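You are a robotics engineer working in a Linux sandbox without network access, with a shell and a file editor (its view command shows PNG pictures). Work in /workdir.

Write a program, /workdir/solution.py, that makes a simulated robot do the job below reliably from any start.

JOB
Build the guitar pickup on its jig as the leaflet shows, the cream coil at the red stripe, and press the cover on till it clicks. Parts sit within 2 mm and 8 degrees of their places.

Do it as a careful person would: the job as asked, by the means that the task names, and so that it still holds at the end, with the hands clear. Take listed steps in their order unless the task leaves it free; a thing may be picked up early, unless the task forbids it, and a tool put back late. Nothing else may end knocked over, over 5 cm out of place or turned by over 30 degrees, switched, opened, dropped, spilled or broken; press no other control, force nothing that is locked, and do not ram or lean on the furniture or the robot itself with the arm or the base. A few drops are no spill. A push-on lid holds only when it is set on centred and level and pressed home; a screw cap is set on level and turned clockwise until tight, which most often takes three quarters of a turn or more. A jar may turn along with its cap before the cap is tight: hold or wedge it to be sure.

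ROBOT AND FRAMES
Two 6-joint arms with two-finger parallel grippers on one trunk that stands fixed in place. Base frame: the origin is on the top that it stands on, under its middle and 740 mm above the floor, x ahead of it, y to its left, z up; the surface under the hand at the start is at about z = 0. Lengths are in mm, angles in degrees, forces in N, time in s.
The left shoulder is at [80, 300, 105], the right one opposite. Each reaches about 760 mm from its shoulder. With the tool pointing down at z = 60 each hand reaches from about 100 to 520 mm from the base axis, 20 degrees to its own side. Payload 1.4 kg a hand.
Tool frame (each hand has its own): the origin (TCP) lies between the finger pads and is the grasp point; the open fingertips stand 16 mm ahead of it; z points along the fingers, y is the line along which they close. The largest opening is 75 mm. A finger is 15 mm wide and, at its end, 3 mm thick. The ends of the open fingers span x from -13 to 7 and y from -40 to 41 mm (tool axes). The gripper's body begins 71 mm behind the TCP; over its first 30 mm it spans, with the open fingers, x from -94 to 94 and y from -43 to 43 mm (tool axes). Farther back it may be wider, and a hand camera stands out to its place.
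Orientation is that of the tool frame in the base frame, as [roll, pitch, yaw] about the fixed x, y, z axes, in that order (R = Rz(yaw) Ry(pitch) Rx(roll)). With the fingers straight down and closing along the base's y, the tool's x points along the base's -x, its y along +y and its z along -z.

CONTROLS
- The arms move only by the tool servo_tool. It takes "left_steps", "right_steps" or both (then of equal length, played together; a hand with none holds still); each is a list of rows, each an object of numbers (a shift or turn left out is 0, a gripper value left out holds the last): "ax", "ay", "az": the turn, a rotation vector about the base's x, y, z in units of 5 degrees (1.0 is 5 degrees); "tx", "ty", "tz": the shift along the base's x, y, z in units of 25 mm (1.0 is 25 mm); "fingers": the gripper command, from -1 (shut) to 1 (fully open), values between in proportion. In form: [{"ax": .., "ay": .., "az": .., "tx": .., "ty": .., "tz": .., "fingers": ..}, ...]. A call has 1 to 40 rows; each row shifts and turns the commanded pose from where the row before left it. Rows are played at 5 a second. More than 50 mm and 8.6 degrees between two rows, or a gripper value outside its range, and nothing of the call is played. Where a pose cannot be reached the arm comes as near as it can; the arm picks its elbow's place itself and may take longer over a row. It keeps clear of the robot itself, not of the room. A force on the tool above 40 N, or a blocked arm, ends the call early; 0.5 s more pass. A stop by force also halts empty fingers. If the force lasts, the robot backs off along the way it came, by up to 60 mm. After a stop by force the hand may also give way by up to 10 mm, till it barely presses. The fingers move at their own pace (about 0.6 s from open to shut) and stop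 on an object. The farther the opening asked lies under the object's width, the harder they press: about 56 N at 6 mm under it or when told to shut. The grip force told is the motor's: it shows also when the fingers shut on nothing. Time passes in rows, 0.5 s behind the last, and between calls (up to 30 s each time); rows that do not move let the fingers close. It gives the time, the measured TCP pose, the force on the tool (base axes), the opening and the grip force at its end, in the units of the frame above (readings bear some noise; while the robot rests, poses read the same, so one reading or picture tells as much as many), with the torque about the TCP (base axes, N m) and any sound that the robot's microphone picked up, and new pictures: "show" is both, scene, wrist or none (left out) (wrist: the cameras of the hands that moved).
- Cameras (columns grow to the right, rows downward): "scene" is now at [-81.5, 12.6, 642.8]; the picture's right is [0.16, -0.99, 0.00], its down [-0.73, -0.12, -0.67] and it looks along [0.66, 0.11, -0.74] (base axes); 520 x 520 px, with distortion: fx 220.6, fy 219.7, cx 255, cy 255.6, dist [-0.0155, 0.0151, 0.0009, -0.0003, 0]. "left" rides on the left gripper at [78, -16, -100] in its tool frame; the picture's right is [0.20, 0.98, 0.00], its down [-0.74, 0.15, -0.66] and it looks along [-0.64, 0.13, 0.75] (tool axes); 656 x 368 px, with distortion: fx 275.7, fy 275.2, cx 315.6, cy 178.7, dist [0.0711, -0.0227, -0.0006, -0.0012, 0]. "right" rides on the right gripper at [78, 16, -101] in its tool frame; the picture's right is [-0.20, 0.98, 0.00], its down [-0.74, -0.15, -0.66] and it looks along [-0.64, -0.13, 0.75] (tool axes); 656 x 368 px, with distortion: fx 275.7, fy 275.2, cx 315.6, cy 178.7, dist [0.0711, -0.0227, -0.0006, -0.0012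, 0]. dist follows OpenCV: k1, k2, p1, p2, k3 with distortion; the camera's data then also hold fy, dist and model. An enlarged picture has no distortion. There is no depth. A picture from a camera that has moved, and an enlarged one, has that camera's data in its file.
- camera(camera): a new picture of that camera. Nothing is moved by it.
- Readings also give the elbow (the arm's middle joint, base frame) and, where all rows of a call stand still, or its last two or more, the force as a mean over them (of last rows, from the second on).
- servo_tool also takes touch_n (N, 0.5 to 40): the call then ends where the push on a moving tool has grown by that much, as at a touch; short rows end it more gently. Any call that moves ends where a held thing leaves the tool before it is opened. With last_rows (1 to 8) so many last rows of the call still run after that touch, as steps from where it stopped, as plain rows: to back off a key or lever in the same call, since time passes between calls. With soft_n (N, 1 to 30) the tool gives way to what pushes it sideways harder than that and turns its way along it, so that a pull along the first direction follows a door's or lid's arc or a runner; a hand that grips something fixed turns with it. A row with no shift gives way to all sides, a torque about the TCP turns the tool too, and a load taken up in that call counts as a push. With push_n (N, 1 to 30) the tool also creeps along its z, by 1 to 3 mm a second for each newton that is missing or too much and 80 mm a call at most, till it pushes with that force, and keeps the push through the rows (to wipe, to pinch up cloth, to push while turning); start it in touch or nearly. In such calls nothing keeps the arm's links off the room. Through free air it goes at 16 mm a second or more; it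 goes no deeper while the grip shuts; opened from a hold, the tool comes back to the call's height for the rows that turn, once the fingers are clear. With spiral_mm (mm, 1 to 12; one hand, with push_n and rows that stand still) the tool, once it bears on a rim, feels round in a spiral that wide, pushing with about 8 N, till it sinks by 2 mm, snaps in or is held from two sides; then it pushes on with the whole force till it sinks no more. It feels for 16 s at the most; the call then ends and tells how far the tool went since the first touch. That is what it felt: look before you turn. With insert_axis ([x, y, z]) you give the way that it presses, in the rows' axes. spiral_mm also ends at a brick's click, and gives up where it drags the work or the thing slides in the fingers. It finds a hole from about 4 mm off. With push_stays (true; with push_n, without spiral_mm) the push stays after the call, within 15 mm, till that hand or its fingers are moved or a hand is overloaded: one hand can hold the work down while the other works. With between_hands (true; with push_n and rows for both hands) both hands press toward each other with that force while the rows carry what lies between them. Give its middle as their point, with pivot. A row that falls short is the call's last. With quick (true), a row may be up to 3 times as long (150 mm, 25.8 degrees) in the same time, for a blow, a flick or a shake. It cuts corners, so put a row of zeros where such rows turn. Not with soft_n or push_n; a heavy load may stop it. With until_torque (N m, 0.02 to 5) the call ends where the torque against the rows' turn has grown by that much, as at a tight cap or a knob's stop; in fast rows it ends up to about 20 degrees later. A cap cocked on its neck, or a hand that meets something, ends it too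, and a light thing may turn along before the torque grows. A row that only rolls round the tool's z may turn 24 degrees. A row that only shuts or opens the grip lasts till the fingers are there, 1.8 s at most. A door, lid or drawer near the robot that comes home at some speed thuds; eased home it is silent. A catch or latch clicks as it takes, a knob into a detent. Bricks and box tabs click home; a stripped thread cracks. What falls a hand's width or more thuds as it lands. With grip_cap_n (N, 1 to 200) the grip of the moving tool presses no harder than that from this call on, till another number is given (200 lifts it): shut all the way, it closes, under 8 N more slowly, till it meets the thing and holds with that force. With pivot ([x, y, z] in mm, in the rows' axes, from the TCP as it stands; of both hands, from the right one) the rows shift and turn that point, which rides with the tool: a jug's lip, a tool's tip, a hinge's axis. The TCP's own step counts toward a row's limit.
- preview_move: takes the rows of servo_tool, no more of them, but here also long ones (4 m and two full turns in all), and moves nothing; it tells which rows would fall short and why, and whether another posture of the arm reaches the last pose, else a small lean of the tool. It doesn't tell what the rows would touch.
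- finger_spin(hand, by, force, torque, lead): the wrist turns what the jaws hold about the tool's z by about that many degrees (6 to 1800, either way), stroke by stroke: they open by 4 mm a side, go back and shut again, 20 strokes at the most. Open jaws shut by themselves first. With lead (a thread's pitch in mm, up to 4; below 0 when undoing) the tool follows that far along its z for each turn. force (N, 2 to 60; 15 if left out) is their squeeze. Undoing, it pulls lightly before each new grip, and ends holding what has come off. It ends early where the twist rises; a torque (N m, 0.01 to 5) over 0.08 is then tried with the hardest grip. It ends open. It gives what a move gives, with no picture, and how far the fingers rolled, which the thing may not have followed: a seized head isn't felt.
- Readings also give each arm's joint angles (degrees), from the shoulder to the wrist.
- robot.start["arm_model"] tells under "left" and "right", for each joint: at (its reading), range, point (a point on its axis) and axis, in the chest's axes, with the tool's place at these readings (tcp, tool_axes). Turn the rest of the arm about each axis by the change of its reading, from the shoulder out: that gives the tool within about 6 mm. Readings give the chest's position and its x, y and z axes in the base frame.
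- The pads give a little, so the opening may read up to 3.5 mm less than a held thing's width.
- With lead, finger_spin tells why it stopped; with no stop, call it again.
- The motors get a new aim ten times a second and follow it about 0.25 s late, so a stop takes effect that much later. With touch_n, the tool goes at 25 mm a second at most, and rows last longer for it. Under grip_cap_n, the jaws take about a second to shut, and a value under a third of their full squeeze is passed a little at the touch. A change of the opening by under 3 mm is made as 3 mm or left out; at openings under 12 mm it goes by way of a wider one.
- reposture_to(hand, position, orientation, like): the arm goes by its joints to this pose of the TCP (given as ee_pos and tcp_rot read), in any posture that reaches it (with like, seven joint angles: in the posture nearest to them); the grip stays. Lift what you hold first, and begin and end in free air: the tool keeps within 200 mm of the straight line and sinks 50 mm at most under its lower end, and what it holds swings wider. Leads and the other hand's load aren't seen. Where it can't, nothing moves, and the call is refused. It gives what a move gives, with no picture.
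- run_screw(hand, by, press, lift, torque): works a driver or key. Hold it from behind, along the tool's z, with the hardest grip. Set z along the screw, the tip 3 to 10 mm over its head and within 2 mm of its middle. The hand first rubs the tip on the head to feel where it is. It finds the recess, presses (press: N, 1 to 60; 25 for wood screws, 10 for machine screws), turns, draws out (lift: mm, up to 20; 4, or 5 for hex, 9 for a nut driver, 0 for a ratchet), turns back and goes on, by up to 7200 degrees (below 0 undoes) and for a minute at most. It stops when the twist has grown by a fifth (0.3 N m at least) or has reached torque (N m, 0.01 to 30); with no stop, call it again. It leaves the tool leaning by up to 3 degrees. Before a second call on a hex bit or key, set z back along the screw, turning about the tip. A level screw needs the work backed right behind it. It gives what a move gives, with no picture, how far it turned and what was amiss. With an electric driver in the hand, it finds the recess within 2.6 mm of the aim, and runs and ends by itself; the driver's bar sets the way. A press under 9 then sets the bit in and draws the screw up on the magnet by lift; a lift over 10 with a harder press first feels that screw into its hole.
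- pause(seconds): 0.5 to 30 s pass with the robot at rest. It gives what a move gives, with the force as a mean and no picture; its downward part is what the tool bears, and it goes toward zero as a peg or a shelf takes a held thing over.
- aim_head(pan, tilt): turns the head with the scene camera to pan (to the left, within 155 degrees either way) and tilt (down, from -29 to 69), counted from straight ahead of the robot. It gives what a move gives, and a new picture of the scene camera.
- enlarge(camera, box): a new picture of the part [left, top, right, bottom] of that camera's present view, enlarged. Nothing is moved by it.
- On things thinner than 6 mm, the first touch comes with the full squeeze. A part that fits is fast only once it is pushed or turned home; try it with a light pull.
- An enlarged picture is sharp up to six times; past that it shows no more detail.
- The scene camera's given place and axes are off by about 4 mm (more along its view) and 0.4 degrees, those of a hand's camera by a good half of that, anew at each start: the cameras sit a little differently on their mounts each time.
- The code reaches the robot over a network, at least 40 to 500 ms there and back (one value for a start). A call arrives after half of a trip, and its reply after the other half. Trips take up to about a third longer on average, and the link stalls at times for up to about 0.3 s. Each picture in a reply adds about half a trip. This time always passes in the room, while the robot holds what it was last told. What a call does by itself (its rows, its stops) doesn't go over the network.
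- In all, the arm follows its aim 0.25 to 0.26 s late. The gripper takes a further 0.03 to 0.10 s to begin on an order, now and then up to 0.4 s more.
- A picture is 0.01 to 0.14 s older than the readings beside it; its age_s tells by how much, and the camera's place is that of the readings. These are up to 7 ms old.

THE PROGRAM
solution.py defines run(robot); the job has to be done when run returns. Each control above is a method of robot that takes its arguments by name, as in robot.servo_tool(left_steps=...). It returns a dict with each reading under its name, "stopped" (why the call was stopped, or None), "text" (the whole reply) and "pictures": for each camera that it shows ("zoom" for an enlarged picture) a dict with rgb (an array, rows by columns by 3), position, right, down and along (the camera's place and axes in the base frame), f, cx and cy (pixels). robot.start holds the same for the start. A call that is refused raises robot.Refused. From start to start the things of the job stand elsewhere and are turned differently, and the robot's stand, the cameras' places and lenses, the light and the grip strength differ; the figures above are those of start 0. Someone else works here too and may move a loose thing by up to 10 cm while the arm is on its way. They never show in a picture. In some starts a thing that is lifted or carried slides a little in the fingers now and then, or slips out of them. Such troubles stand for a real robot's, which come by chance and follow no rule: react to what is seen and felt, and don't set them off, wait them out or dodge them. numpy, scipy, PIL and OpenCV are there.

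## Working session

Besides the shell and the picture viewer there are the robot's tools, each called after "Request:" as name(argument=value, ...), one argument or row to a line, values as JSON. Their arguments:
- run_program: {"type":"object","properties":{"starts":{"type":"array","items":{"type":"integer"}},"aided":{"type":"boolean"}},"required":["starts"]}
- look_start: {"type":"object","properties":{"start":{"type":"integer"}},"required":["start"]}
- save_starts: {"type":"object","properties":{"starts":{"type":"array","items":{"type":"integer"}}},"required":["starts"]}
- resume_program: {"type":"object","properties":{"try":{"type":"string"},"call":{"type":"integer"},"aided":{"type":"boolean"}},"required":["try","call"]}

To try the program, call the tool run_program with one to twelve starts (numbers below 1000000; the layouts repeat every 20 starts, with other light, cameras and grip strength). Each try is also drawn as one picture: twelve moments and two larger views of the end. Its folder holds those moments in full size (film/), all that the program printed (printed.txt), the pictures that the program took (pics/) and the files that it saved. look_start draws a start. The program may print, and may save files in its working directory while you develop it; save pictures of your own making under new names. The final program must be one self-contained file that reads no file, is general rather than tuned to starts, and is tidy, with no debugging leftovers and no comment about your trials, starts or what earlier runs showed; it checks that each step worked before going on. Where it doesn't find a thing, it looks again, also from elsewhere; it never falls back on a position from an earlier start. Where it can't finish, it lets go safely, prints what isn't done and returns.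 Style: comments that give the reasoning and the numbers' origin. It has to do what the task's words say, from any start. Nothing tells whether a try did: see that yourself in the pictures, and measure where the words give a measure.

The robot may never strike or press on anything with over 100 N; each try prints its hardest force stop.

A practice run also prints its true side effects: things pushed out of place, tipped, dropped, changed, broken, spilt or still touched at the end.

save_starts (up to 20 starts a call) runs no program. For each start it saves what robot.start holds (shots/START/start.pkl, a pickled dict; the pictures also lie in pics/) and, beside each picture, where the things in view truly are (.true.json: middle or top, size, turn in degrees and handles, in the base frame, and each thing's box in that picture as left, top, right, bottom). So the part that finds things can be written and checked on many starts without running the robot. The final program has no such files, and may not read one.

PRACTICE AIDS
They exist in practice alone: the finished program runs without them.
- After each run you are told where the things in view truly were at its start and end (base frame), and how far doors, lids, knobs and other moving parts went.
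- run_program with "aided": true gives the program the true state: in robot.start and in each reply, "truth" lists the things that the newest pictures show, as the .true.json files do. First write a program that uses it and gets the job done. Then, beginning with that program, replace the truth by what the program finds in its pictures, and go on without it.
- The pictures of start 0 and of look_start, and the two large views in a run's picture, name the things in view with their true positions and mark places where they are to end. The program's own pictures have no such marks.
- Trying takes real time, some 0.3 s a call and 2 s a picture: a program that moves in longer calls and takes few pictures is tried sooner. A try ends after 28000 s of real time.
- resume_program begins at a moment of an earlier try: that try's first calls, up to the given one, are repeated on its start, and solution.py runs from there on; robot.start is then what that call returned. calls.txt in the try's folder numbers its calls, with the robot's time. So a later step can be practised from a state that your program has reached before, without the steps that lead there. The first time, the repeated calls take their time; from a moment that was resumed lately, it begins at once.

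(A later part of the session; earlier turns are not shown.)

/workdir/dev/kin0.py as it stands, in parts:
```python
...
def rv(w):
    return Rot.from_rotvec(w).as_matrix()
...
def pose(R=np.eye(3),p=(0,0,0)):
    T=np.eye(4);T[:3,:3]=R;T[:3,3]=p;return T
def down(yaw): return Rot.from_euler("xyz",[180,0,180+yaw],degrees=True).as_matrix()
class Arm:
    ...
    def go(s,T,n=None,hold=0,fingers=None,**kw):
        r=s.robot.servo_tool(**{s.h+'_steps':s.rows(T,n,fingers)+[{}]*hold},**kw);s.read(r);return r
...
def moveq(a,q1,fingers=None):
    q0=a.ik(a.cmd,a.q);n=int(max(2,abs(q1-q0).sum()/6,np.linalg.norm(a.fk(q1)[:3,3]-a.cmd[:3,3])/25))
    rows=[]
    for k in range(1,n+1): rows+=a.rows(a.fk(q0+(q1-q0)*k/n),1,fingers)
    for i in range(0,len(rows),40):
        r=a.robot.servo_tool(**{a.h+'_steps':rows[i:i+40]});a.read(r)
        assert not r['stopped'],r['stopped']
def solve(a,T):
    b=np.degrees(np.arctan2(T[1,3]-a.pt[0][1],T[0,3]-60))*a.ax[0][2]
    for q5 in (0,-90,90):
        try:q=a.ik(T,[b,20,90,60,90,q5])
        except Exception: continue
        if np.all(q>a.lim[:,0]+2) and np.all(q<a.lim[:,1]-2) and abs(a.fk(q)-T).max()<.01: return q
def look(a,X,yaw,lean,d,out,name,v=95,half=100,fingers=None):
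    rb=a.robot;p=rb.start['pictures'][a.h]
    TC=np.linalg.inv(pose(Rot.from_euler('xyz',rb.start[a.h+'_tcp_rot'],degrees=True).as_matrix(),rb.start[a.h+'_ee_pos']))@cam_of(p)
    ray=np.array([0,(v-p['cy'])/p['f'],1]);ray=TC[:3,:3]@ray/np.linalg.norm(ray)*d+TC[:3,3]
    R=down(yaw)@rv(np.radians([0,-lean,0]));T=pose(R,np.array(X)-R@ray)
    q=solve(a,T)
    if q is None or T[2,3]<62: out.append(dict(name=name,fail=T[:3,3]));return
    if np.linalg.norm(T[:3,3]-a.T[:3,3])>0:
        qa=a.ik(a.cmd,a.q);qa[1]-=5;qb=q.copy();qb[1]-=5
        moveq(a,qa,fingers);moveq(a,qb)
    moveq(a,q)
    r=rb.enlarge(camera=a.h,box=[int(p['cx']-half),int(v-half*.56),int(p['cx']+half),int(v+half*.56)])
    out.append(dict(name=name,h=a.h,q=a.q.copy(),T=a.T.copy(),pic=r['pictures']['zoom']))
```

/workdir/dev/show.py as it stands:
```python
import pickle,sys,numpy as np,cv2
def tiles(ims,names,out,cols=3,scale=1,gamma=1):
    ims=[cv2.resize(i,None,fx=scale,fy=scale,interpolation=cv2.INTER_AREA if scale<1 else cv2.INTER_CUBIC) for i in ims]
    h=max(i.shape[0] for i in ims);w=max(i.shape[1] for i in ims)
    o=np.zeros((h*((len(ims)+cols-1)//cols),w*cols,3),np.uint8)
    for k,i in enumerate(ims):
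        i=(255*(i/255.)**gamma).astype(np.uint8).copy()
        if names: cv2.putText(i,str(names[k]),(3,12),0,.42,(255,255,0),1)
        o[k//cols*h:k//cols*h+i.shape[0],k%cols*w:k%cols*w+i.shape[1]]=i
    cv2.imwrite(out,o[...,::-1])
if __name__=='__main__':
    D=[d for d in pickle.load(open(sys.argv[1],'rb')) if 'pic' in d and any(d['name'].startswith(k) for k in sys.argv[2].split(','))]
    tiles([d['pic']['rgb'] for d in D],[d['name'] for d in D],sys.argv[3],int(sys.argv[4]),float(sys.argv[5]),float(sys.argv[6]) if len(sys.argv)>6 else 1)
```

View /workdir/pics/t.png

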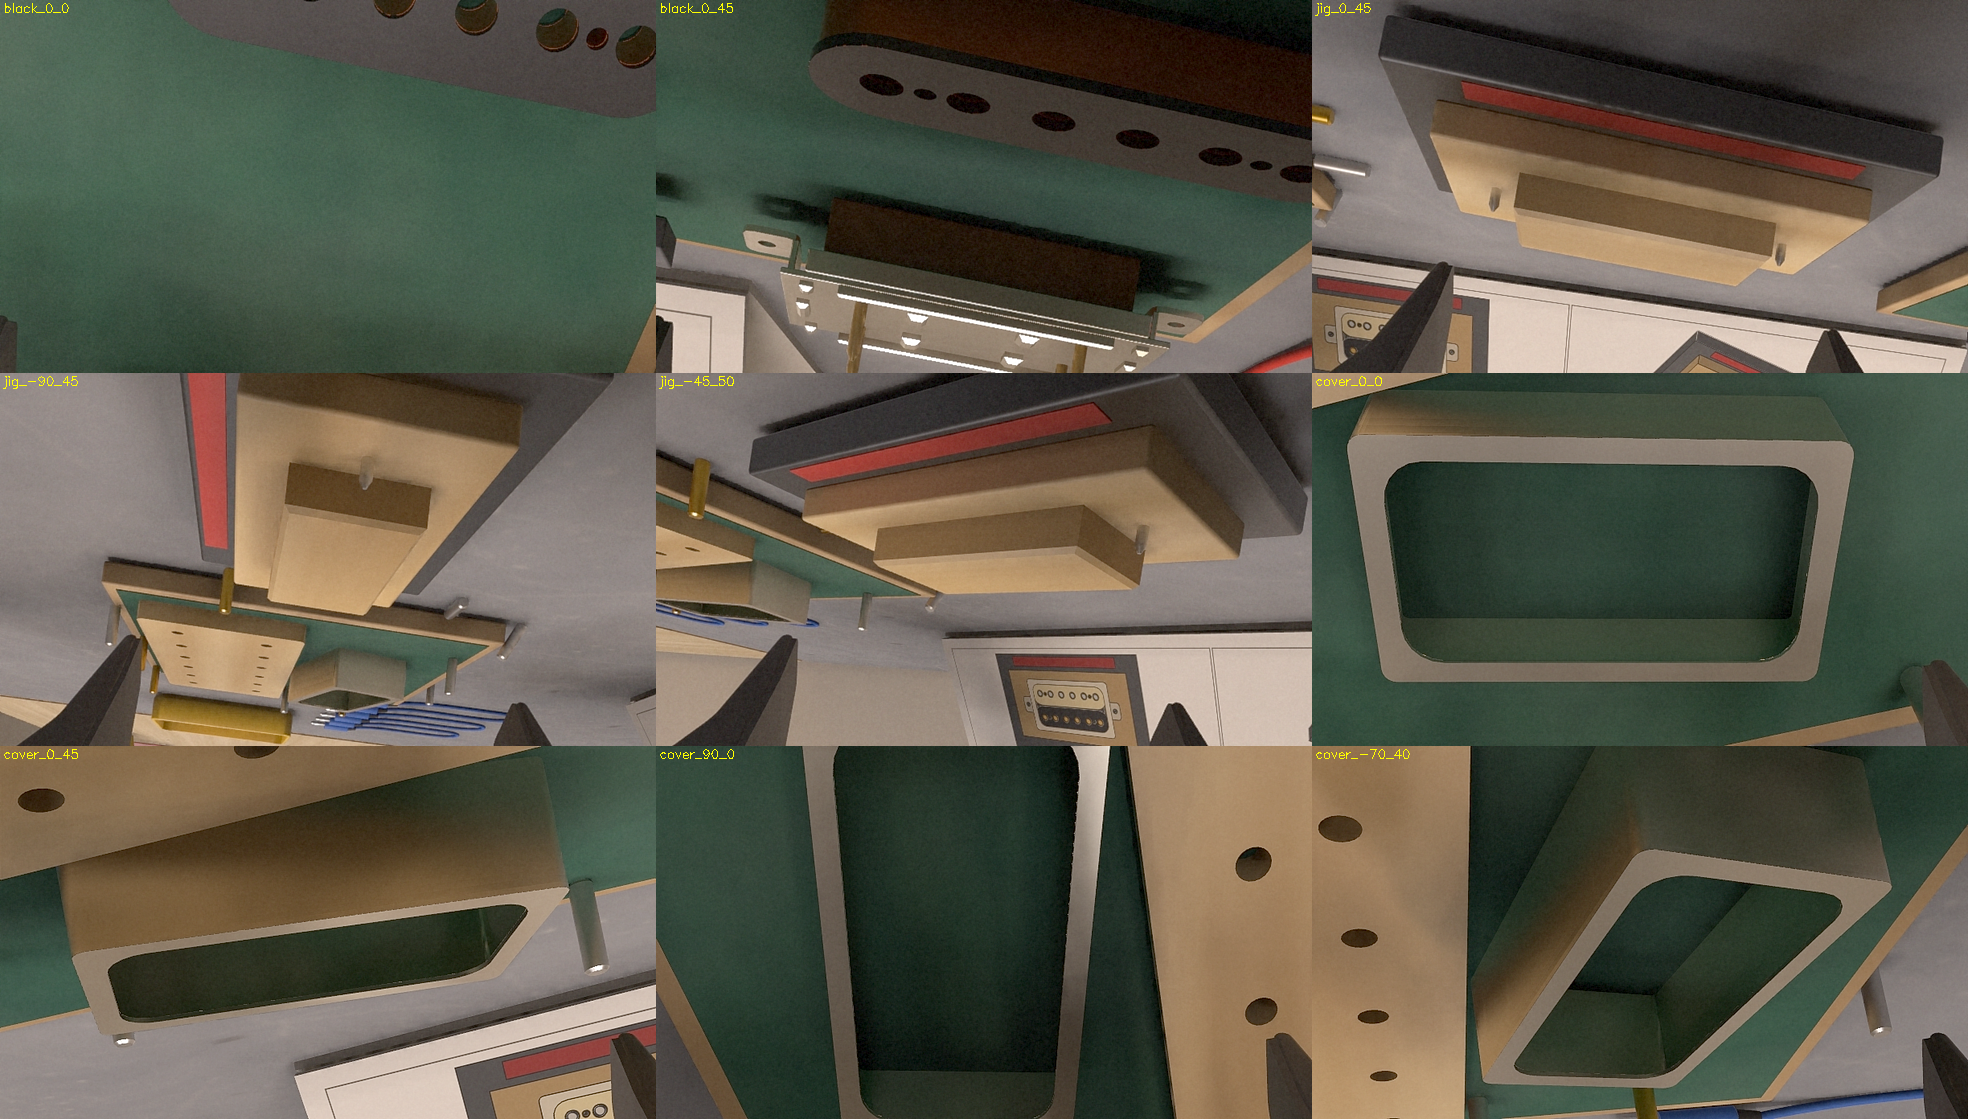

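View /workdir/pics/t2.png

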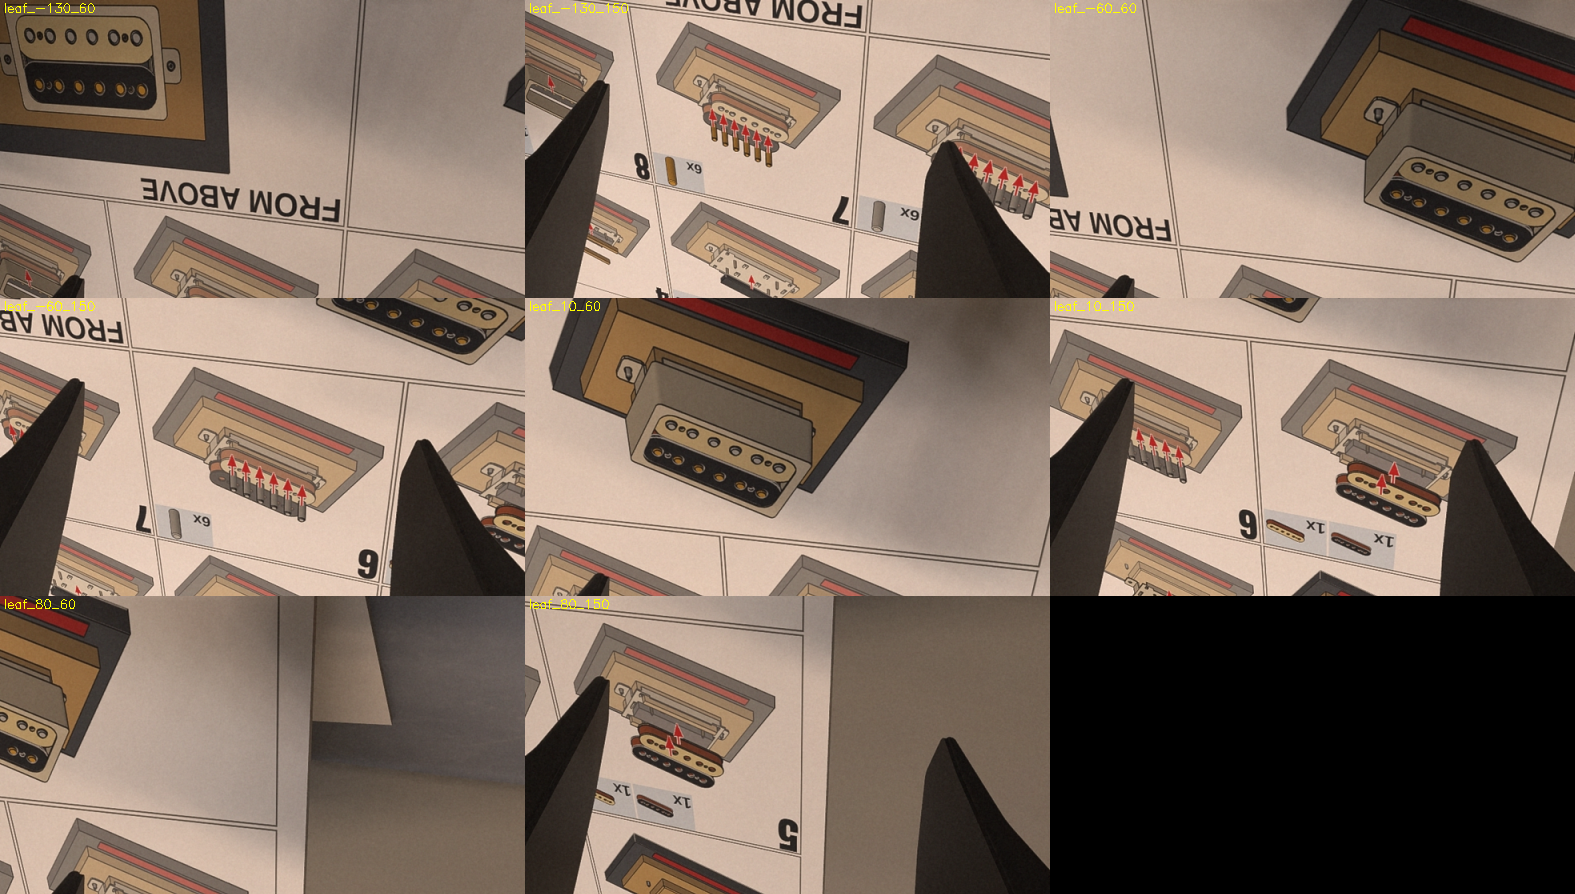

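```bash
cd /workdir; sed -i 's/T\[2,3\]<62/T[2,3]<45/' dev/kin0.py; cat > solution.py <<'EOF'
import sys; sys.path.insert(0,'/workdir/dev')
from kin0 import *
def run(robot):
    out=[]
    T={t['name']:t for t in robot.start['truth']}
    L=Arm(robot,'left');R=Arm(robot,'right')
    bp=np.array(T['pickup baseplate']['centre']);jig=bp+[-50,-245,-8]
    three=bp[1]>150
    for name,X,a,half in (('cream',T['cream coil bobbin']['centre'],L,80),('black',T['black coil bobbin']['centre'],L,80),('jig',jig,L,135),('mag',bp+[-30,-85,-6],L,110)):
        if not three and name=='black':continue
        for yaw,lean in ((0,0),(0,45),(-90,0),(-90,45),(-140,20)):
            if name in('jig','mag') and (three or (lean and name=='jig')):continue
            look(a,X,yaw,lean,175 if name!='jig' else 200,out,f'{name}_{yaw}_{lean}',half=half,v=80)
    if three:
        moveq(L,solve(L,pose(down(0),[300,60,135])))
        moveq(L,solve(L,pose(down(0)@rv(np.radians([0,-90,0])),[380,0,260])))
        for f in (1,0,-.8,-1):
            L.go(L.cmd,n=1,hold=5,fingers=f)
            for h in ('left',):
                r=robot.enlarge(camera=h,box=[186,70,446,216]);out.append(dict(name=f'fin_{f}',pic=r['pictures']['zoom'],T=L.T.copy(),w=L.r['left_grip_width']))
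        r=robot.aim_head(pan=0,tilt=40);p=r['pictures']['scene']
        for f,roll in ((0,0),(0,-45),(0,-90),(-1,-90),(-1,0)):
            moveq(L,solve(L,pose(down(0)@rv(np.radians([0,-125,0]))@rv(np.radians([0,0,roll])),[380,0,360])),f)
            d=L.T[:3,3]-L.T[:3,2]*25-p['position'];c=[p['cx']+p['f']*d@p['right']/(d@p['along']),p['cy']+p['f']*d@p['down']/(d@p['along'])]
            r=robot.enlarge(camera='scene',box=[int(c[0]-38),int(c[1]-38),int(c[0]+38),int(c[1]+38)]);out.append(dict(name=f'sfin_{f}_{roll}',pic=r['pictures']['zoom'],T=L.T.copy(),w=L.r['left_grip_width']))
            pickle.dump(out,open('out.pkl','wb'))
    pickle.dump(out,open('out.pkl','wb'))
EOF
```

```text
(no output)
```

Request:
run_program(
  starts=[3,6],
  aided=true,
)

```text
start 3: the program crashed; ended at 141 s after 55 calls; force stops 0; side effects: none; picture: runs/011_start3/film.png
truly, at the start (base frame, mm): pickup baseplate middle [350.0, 175.0, 29.0], turned -90.0 degrees; bar magnet middle [350.0, 90.0, 23.0], turned -90.0 degrees; maple spacer middle [300.0, 90.0, 23.0], turned -90.0 degrees; maple spacer middle [255.0, 90.0, 23.0], turned -90.0 degrees; cream coil bobbin middle [388.0, 22.0, 6.0], turned 17.0 degrees; black coil bobbin middle [196.0, 125.0, 9.0], turned 87.0 degrees; silver pole piece middle [381.0, -259.0, 21.0], turned 45.0 degrees; silver pole piece middle [357.0, -183.0, 21.0], turned -71.0 degrees; gold pole piece middle [394.0, -236.0, 9.0], turned -152.0 degrees; gold pole piece middle [347.0, -265.0, 21.0], turned -52.0 degrees; open pickup cover middle [363.0, -340.0, 22.0], turned 25.0 degrees; red mini plug middle [374.0, 298.0, 5.0], turned 90.0 degrees; red mini plug middle [374.0, 262.0, 5.0], turned 90.0 degrees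; red mini plug middle [374.0, 332.0, 5.0], turned 90.0 degrees; red harness lead middle [449.0, 280.0, 2.0]; red mini plug middle [374.0, 368.0, 5.0], turned 90.0 degrees
truly, at the end (base frame, mm): pickup baseplate middle [350.0, 175.0, 29.0], turned -90.0 degrees; maple spacer middle [255.0, 90.0, 23.0], turned -90.0 degrees; cream coil bobbin middle [388.0, 22.0, 6.0], turned 17.0 degrees; black coil bobbin middle [196.0, 125.0, 9.0], turned 87.0 degrees; silver pole piece middle [381.0, -259.0, 21.0], turned 45.0 degrees; silver pole piece middle [357.0, -183.0, 21.0], turned -71.0 degrees; gold pole piece middle [394.0, -236.0, 9.0], turned -152.0 degrees; gold pole piece middle [347.0, -265.0, 21.0], turned -52.0 degrees; open pickup cover middle [363.0, -340.0, 22.0], turned 25.0 degrees; pole piece board middle [305.0, -275.0, 10.0], turned -90.0 degrees; blue mini plug middle [374.0, -402.0, 5.0], turned 90.0 degrees; blue harness lead middle [449.0, -420.0, 2.0]; blue mini plug middle [374.0, -438.0, 5.0], turned 90.0 degrees; blue mini plug middle [374.0, -472.0, 5.0], turned 90.0 degrees; blue harness lead middle [449.0, -490.0, 2.0]; blue mini plug middle [374.0, -508.0, 5.0], turned 90.0 degrees
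Traceback (most recent call last):
  File "solution.py", line 23, in run
    moveq(L,solve(L,pose(down(0)@rv(np.radians([0,-125,0]))@rv(np.radians([0,0,roll])),[380,0,360])),f)
    ~~~~~^^^^^^^^^^^^^^^^^^^^^^^^^^^^^^^^^^^^^^^^^^^^^^^^^^^^^^^^^^^^^^^^^^^^^^^^^^^^^^^^^^^^^^^^^^^^^^
  File "/workdir/dev/kin0.py", line 49, in moveq
    q0=a.ik(a.cmd,a.q);n=int(max(2,abs(q1-q0).sum()/6,np.linalg.norm(a.fk(q1)[:3,3]-a.cmd[:3,3])/25))
                                       ~~^~~
TypeError: unsupported operand type(s) for -: 'NoneType' and 'float'

start 6: the program ran to its end; ended at 99 s after 42 calls; force stops 0; side effects: none; picture: runs/011_start6/film.png
truly, at the start (base frame, mm): pickup baseplate middle [350.0, 125.0, 29.0], turned -90.0 degrees; bar magnet middle [350.0, 40.0, 23.0], turned -90.0 degrees; maple spacer middle [300.0, 40.0, 23.0], turned -90.0 degrees; maple spacer middle [255.0, 40.0, 23.0], turned -90.0 degrees; cream coil bobbin middle [204.0, 115.0, 6.0], turned -72.0 degrees; black coil bobbin middle [297.0, 125.0, 18.0], turned -90.0 degrees; silver pole piece middle [397.0, -365.0, 9.0], turned 5.0 degrees; silver pole piece middle [394.0, -233.0, 9.0], turned -163.0 degrees; silver pole piece middle [378.0, -264.0, 21.0], turned -61.0 degrees; silver pole piece middle [364.0, -220.0, 2.0], turned 0.0 degrees; gold pole piece middle [322.0, -424.0, 9.0], turned 62.0 degrees; gold pole piece middle [345.0, -381.0, 21.0], turned -141.0 degrees; open pickup cover middle [334.0, -314.0, 22.0], turned 76.0 degrees; red mini plug middle [374.0, 282.0, 5.0], turned 90.0 degrees; red mini plug middle [374.0, 318.0, 5.0], turned 90.0 degrees; red mini plug middle [374.0, 248.0, 5.0], turned 90.0 degrees
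truly, at the end (base frame, mm): pickup baseplate middle [350.0, 125.0, 29.0], turned -90.0 degrees; bar magnet middle [350.0, 40.0, 23.0], turned -90.0 degrees; maple spacer middle [300.0, 40.0, 23.0], turned -90.0 degrees; maple spacer middle [255.0, 40.0, 23.0], turned -90.0 degrees; cream coil bobbin middle [204.0, 115.0, 6.0], turned -72.0 degrees; black coil bobbin middle [297.0, 125.0, 18.0], turned -90.0 degrees; silver pole piece middle [397.0, -365.0, 9.0], turned 5.0 degrees; silver pole piece middle [394.0, -233.0, 9.0], turned -163.0 degrees; silver pole piece middle [378.0, -264.0, 21.0], turned -61.0 degrees; silver pole piece middle [364.0, -220.0, 2.0], turned 0.0 degrees; gold pole piece middle [322.0, -424.0, 9.0], turned 62.0 degrees; gold pole piece middle [345.0, -381.0, 21.0], turned -141.0 degrees; open pickup cover middle [334.0, -314.0, 22.0], turned 76.0 degrees; coil parts board middle [305.0, 85.0, 14.0], turned -90.0 degrees; pole piece board middle [305.0, -325.0, 10.0], turned -90.0 degrees; pickup jig middle [300.0, -120.0, 16.0], turned -90.0 degrees
```

```bash
cd /workdir; python3 - <<'EOF'
import sys;sys.path.insert(0,'dev')
from show import *
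A=pickle.load(open('runs/011_start3/out.pkl','rb'));B=pickle.load(open('runs/011_start6/out.pkl','rb'))
print([(d['name'],'pic' in d) for d in A+B])
D=[d for d in A+B if 'pic' in d and d['name'][:3] in('cre','bla')]
tiles([d['pic']['rgb'] for d in D],[d['name'] for d in D],'pics/t.png',4,.72,.7)
D=[d for d in A if 'fin' in d['name']]
tiles([d['pic']['rgb'] for d in D],[d['name']+' %.1f'%d['w'] for d in D],'pics/t2.png',3,.9,.55)
EOF
```

```text
Traceback (most recent call last):
  File "<stdin>", line 3, in <module>
FileNotFoundError: [Errno 2] No such file or directory: 'runs/011_start3/out.pkl'
```

View /workdir/pics/t.png

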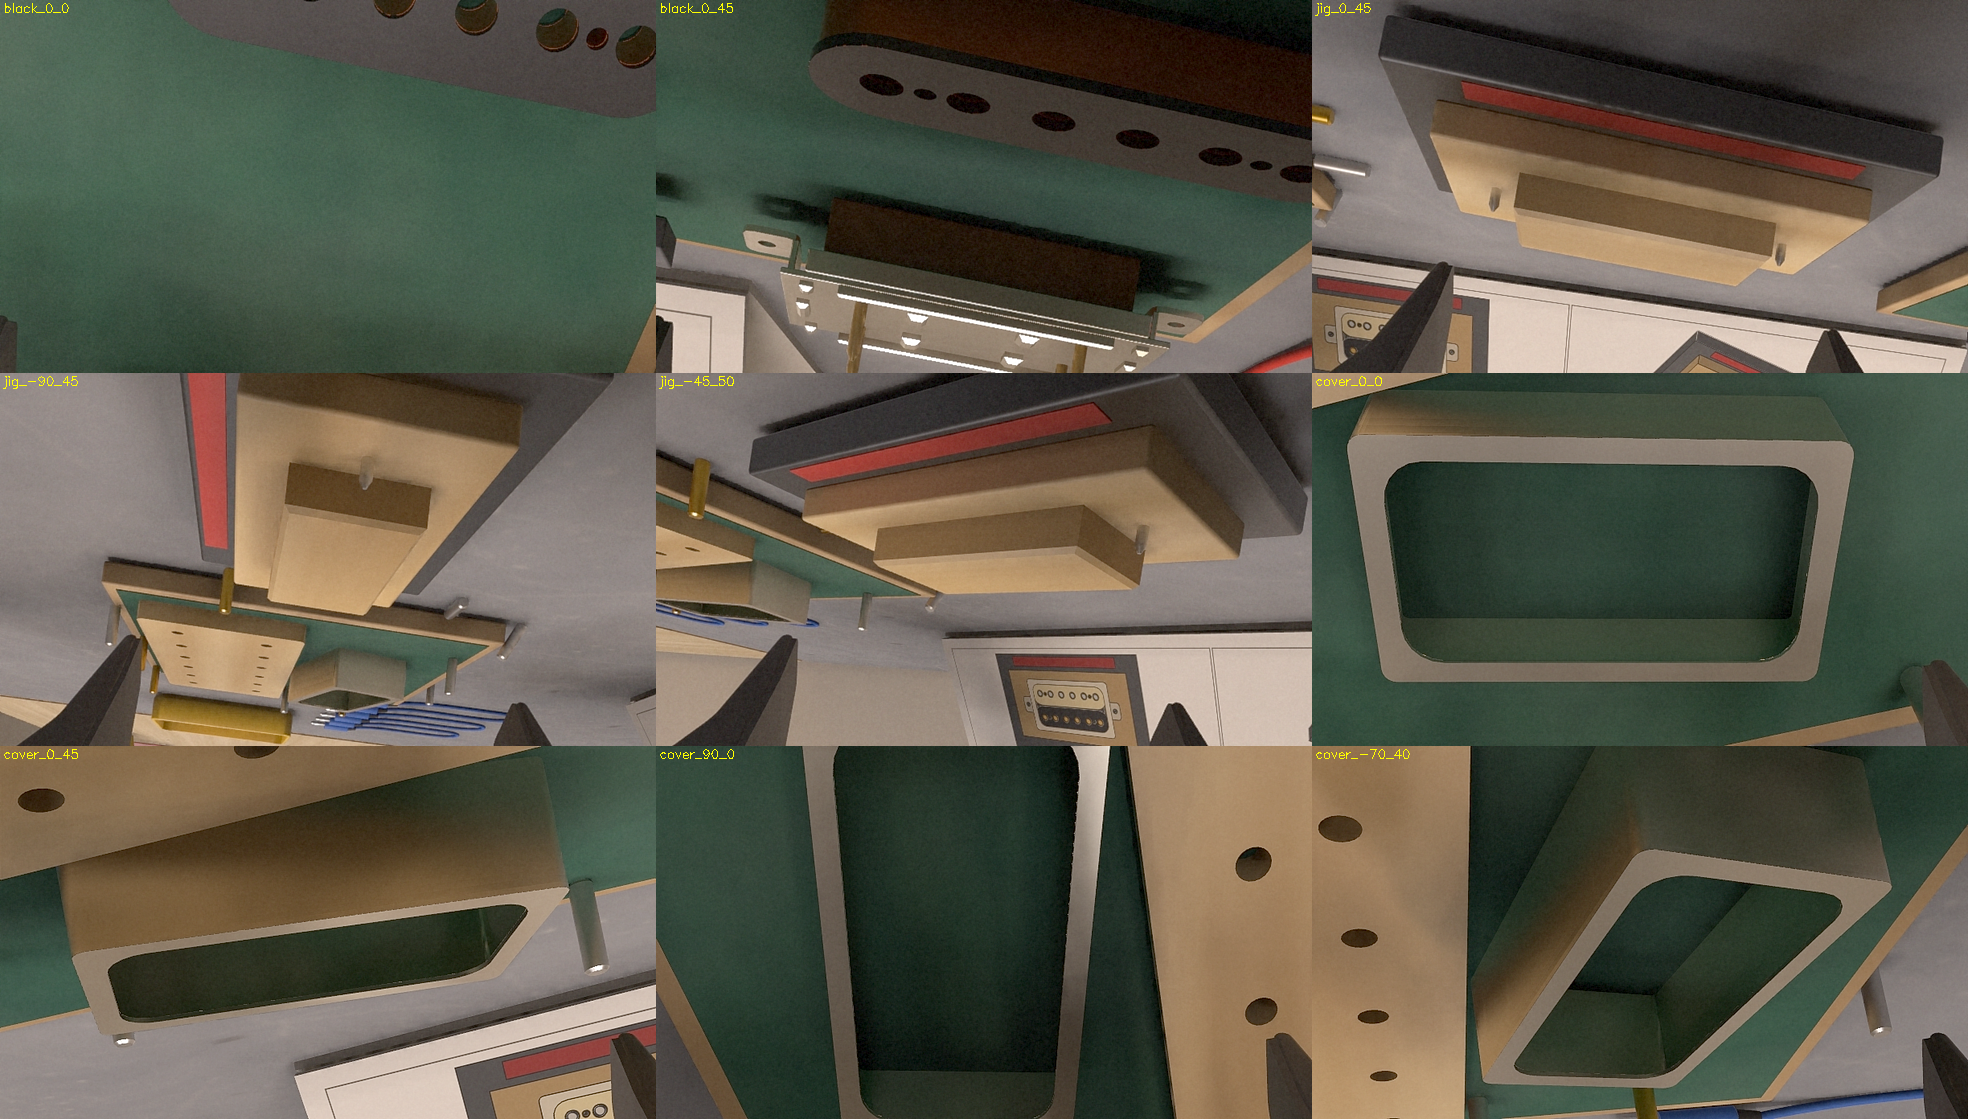

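View /workdir/pics/t2.png

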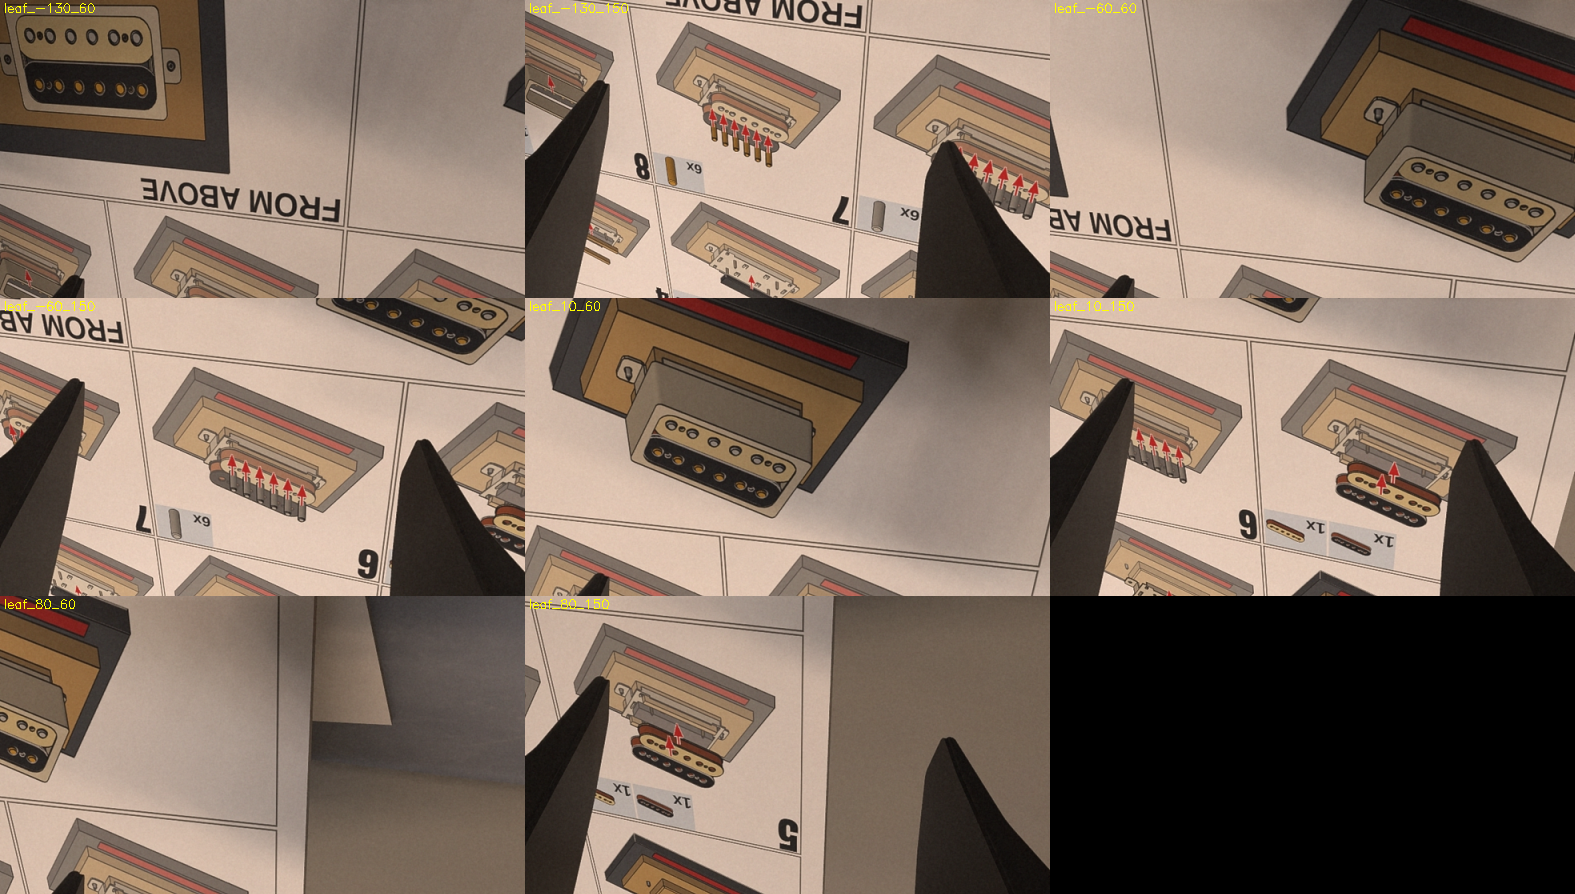

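```bash
cd /workdir
python3 - <<'EOF'
import sys,glob;sys.path.insert(0,'dev')
from show import *
F=sorted(glob.glob('runs/011_start3/pics/*zoom.png'));print(F and len(F))
B=[d for d in pickle.load(open('runs/011_start6/out.pkl','rb')) if 'pic' in d and d['name'][:3]=='cre']
I=[cv2.imread(f)[...,::-1] for f in F]
tiles(I[:-4]+[d['pic']['rgb'] for d in B[:3]],[f[-12:] for f in F[:-4]]+[d['name'] for d in B],'pics/t.png',4,.72,.7)
tiles(I[-4:],[f[-12:] for f in F[-4:]],'pics/t2.png',2,.9,.55)
EOF
```

```text
14
```

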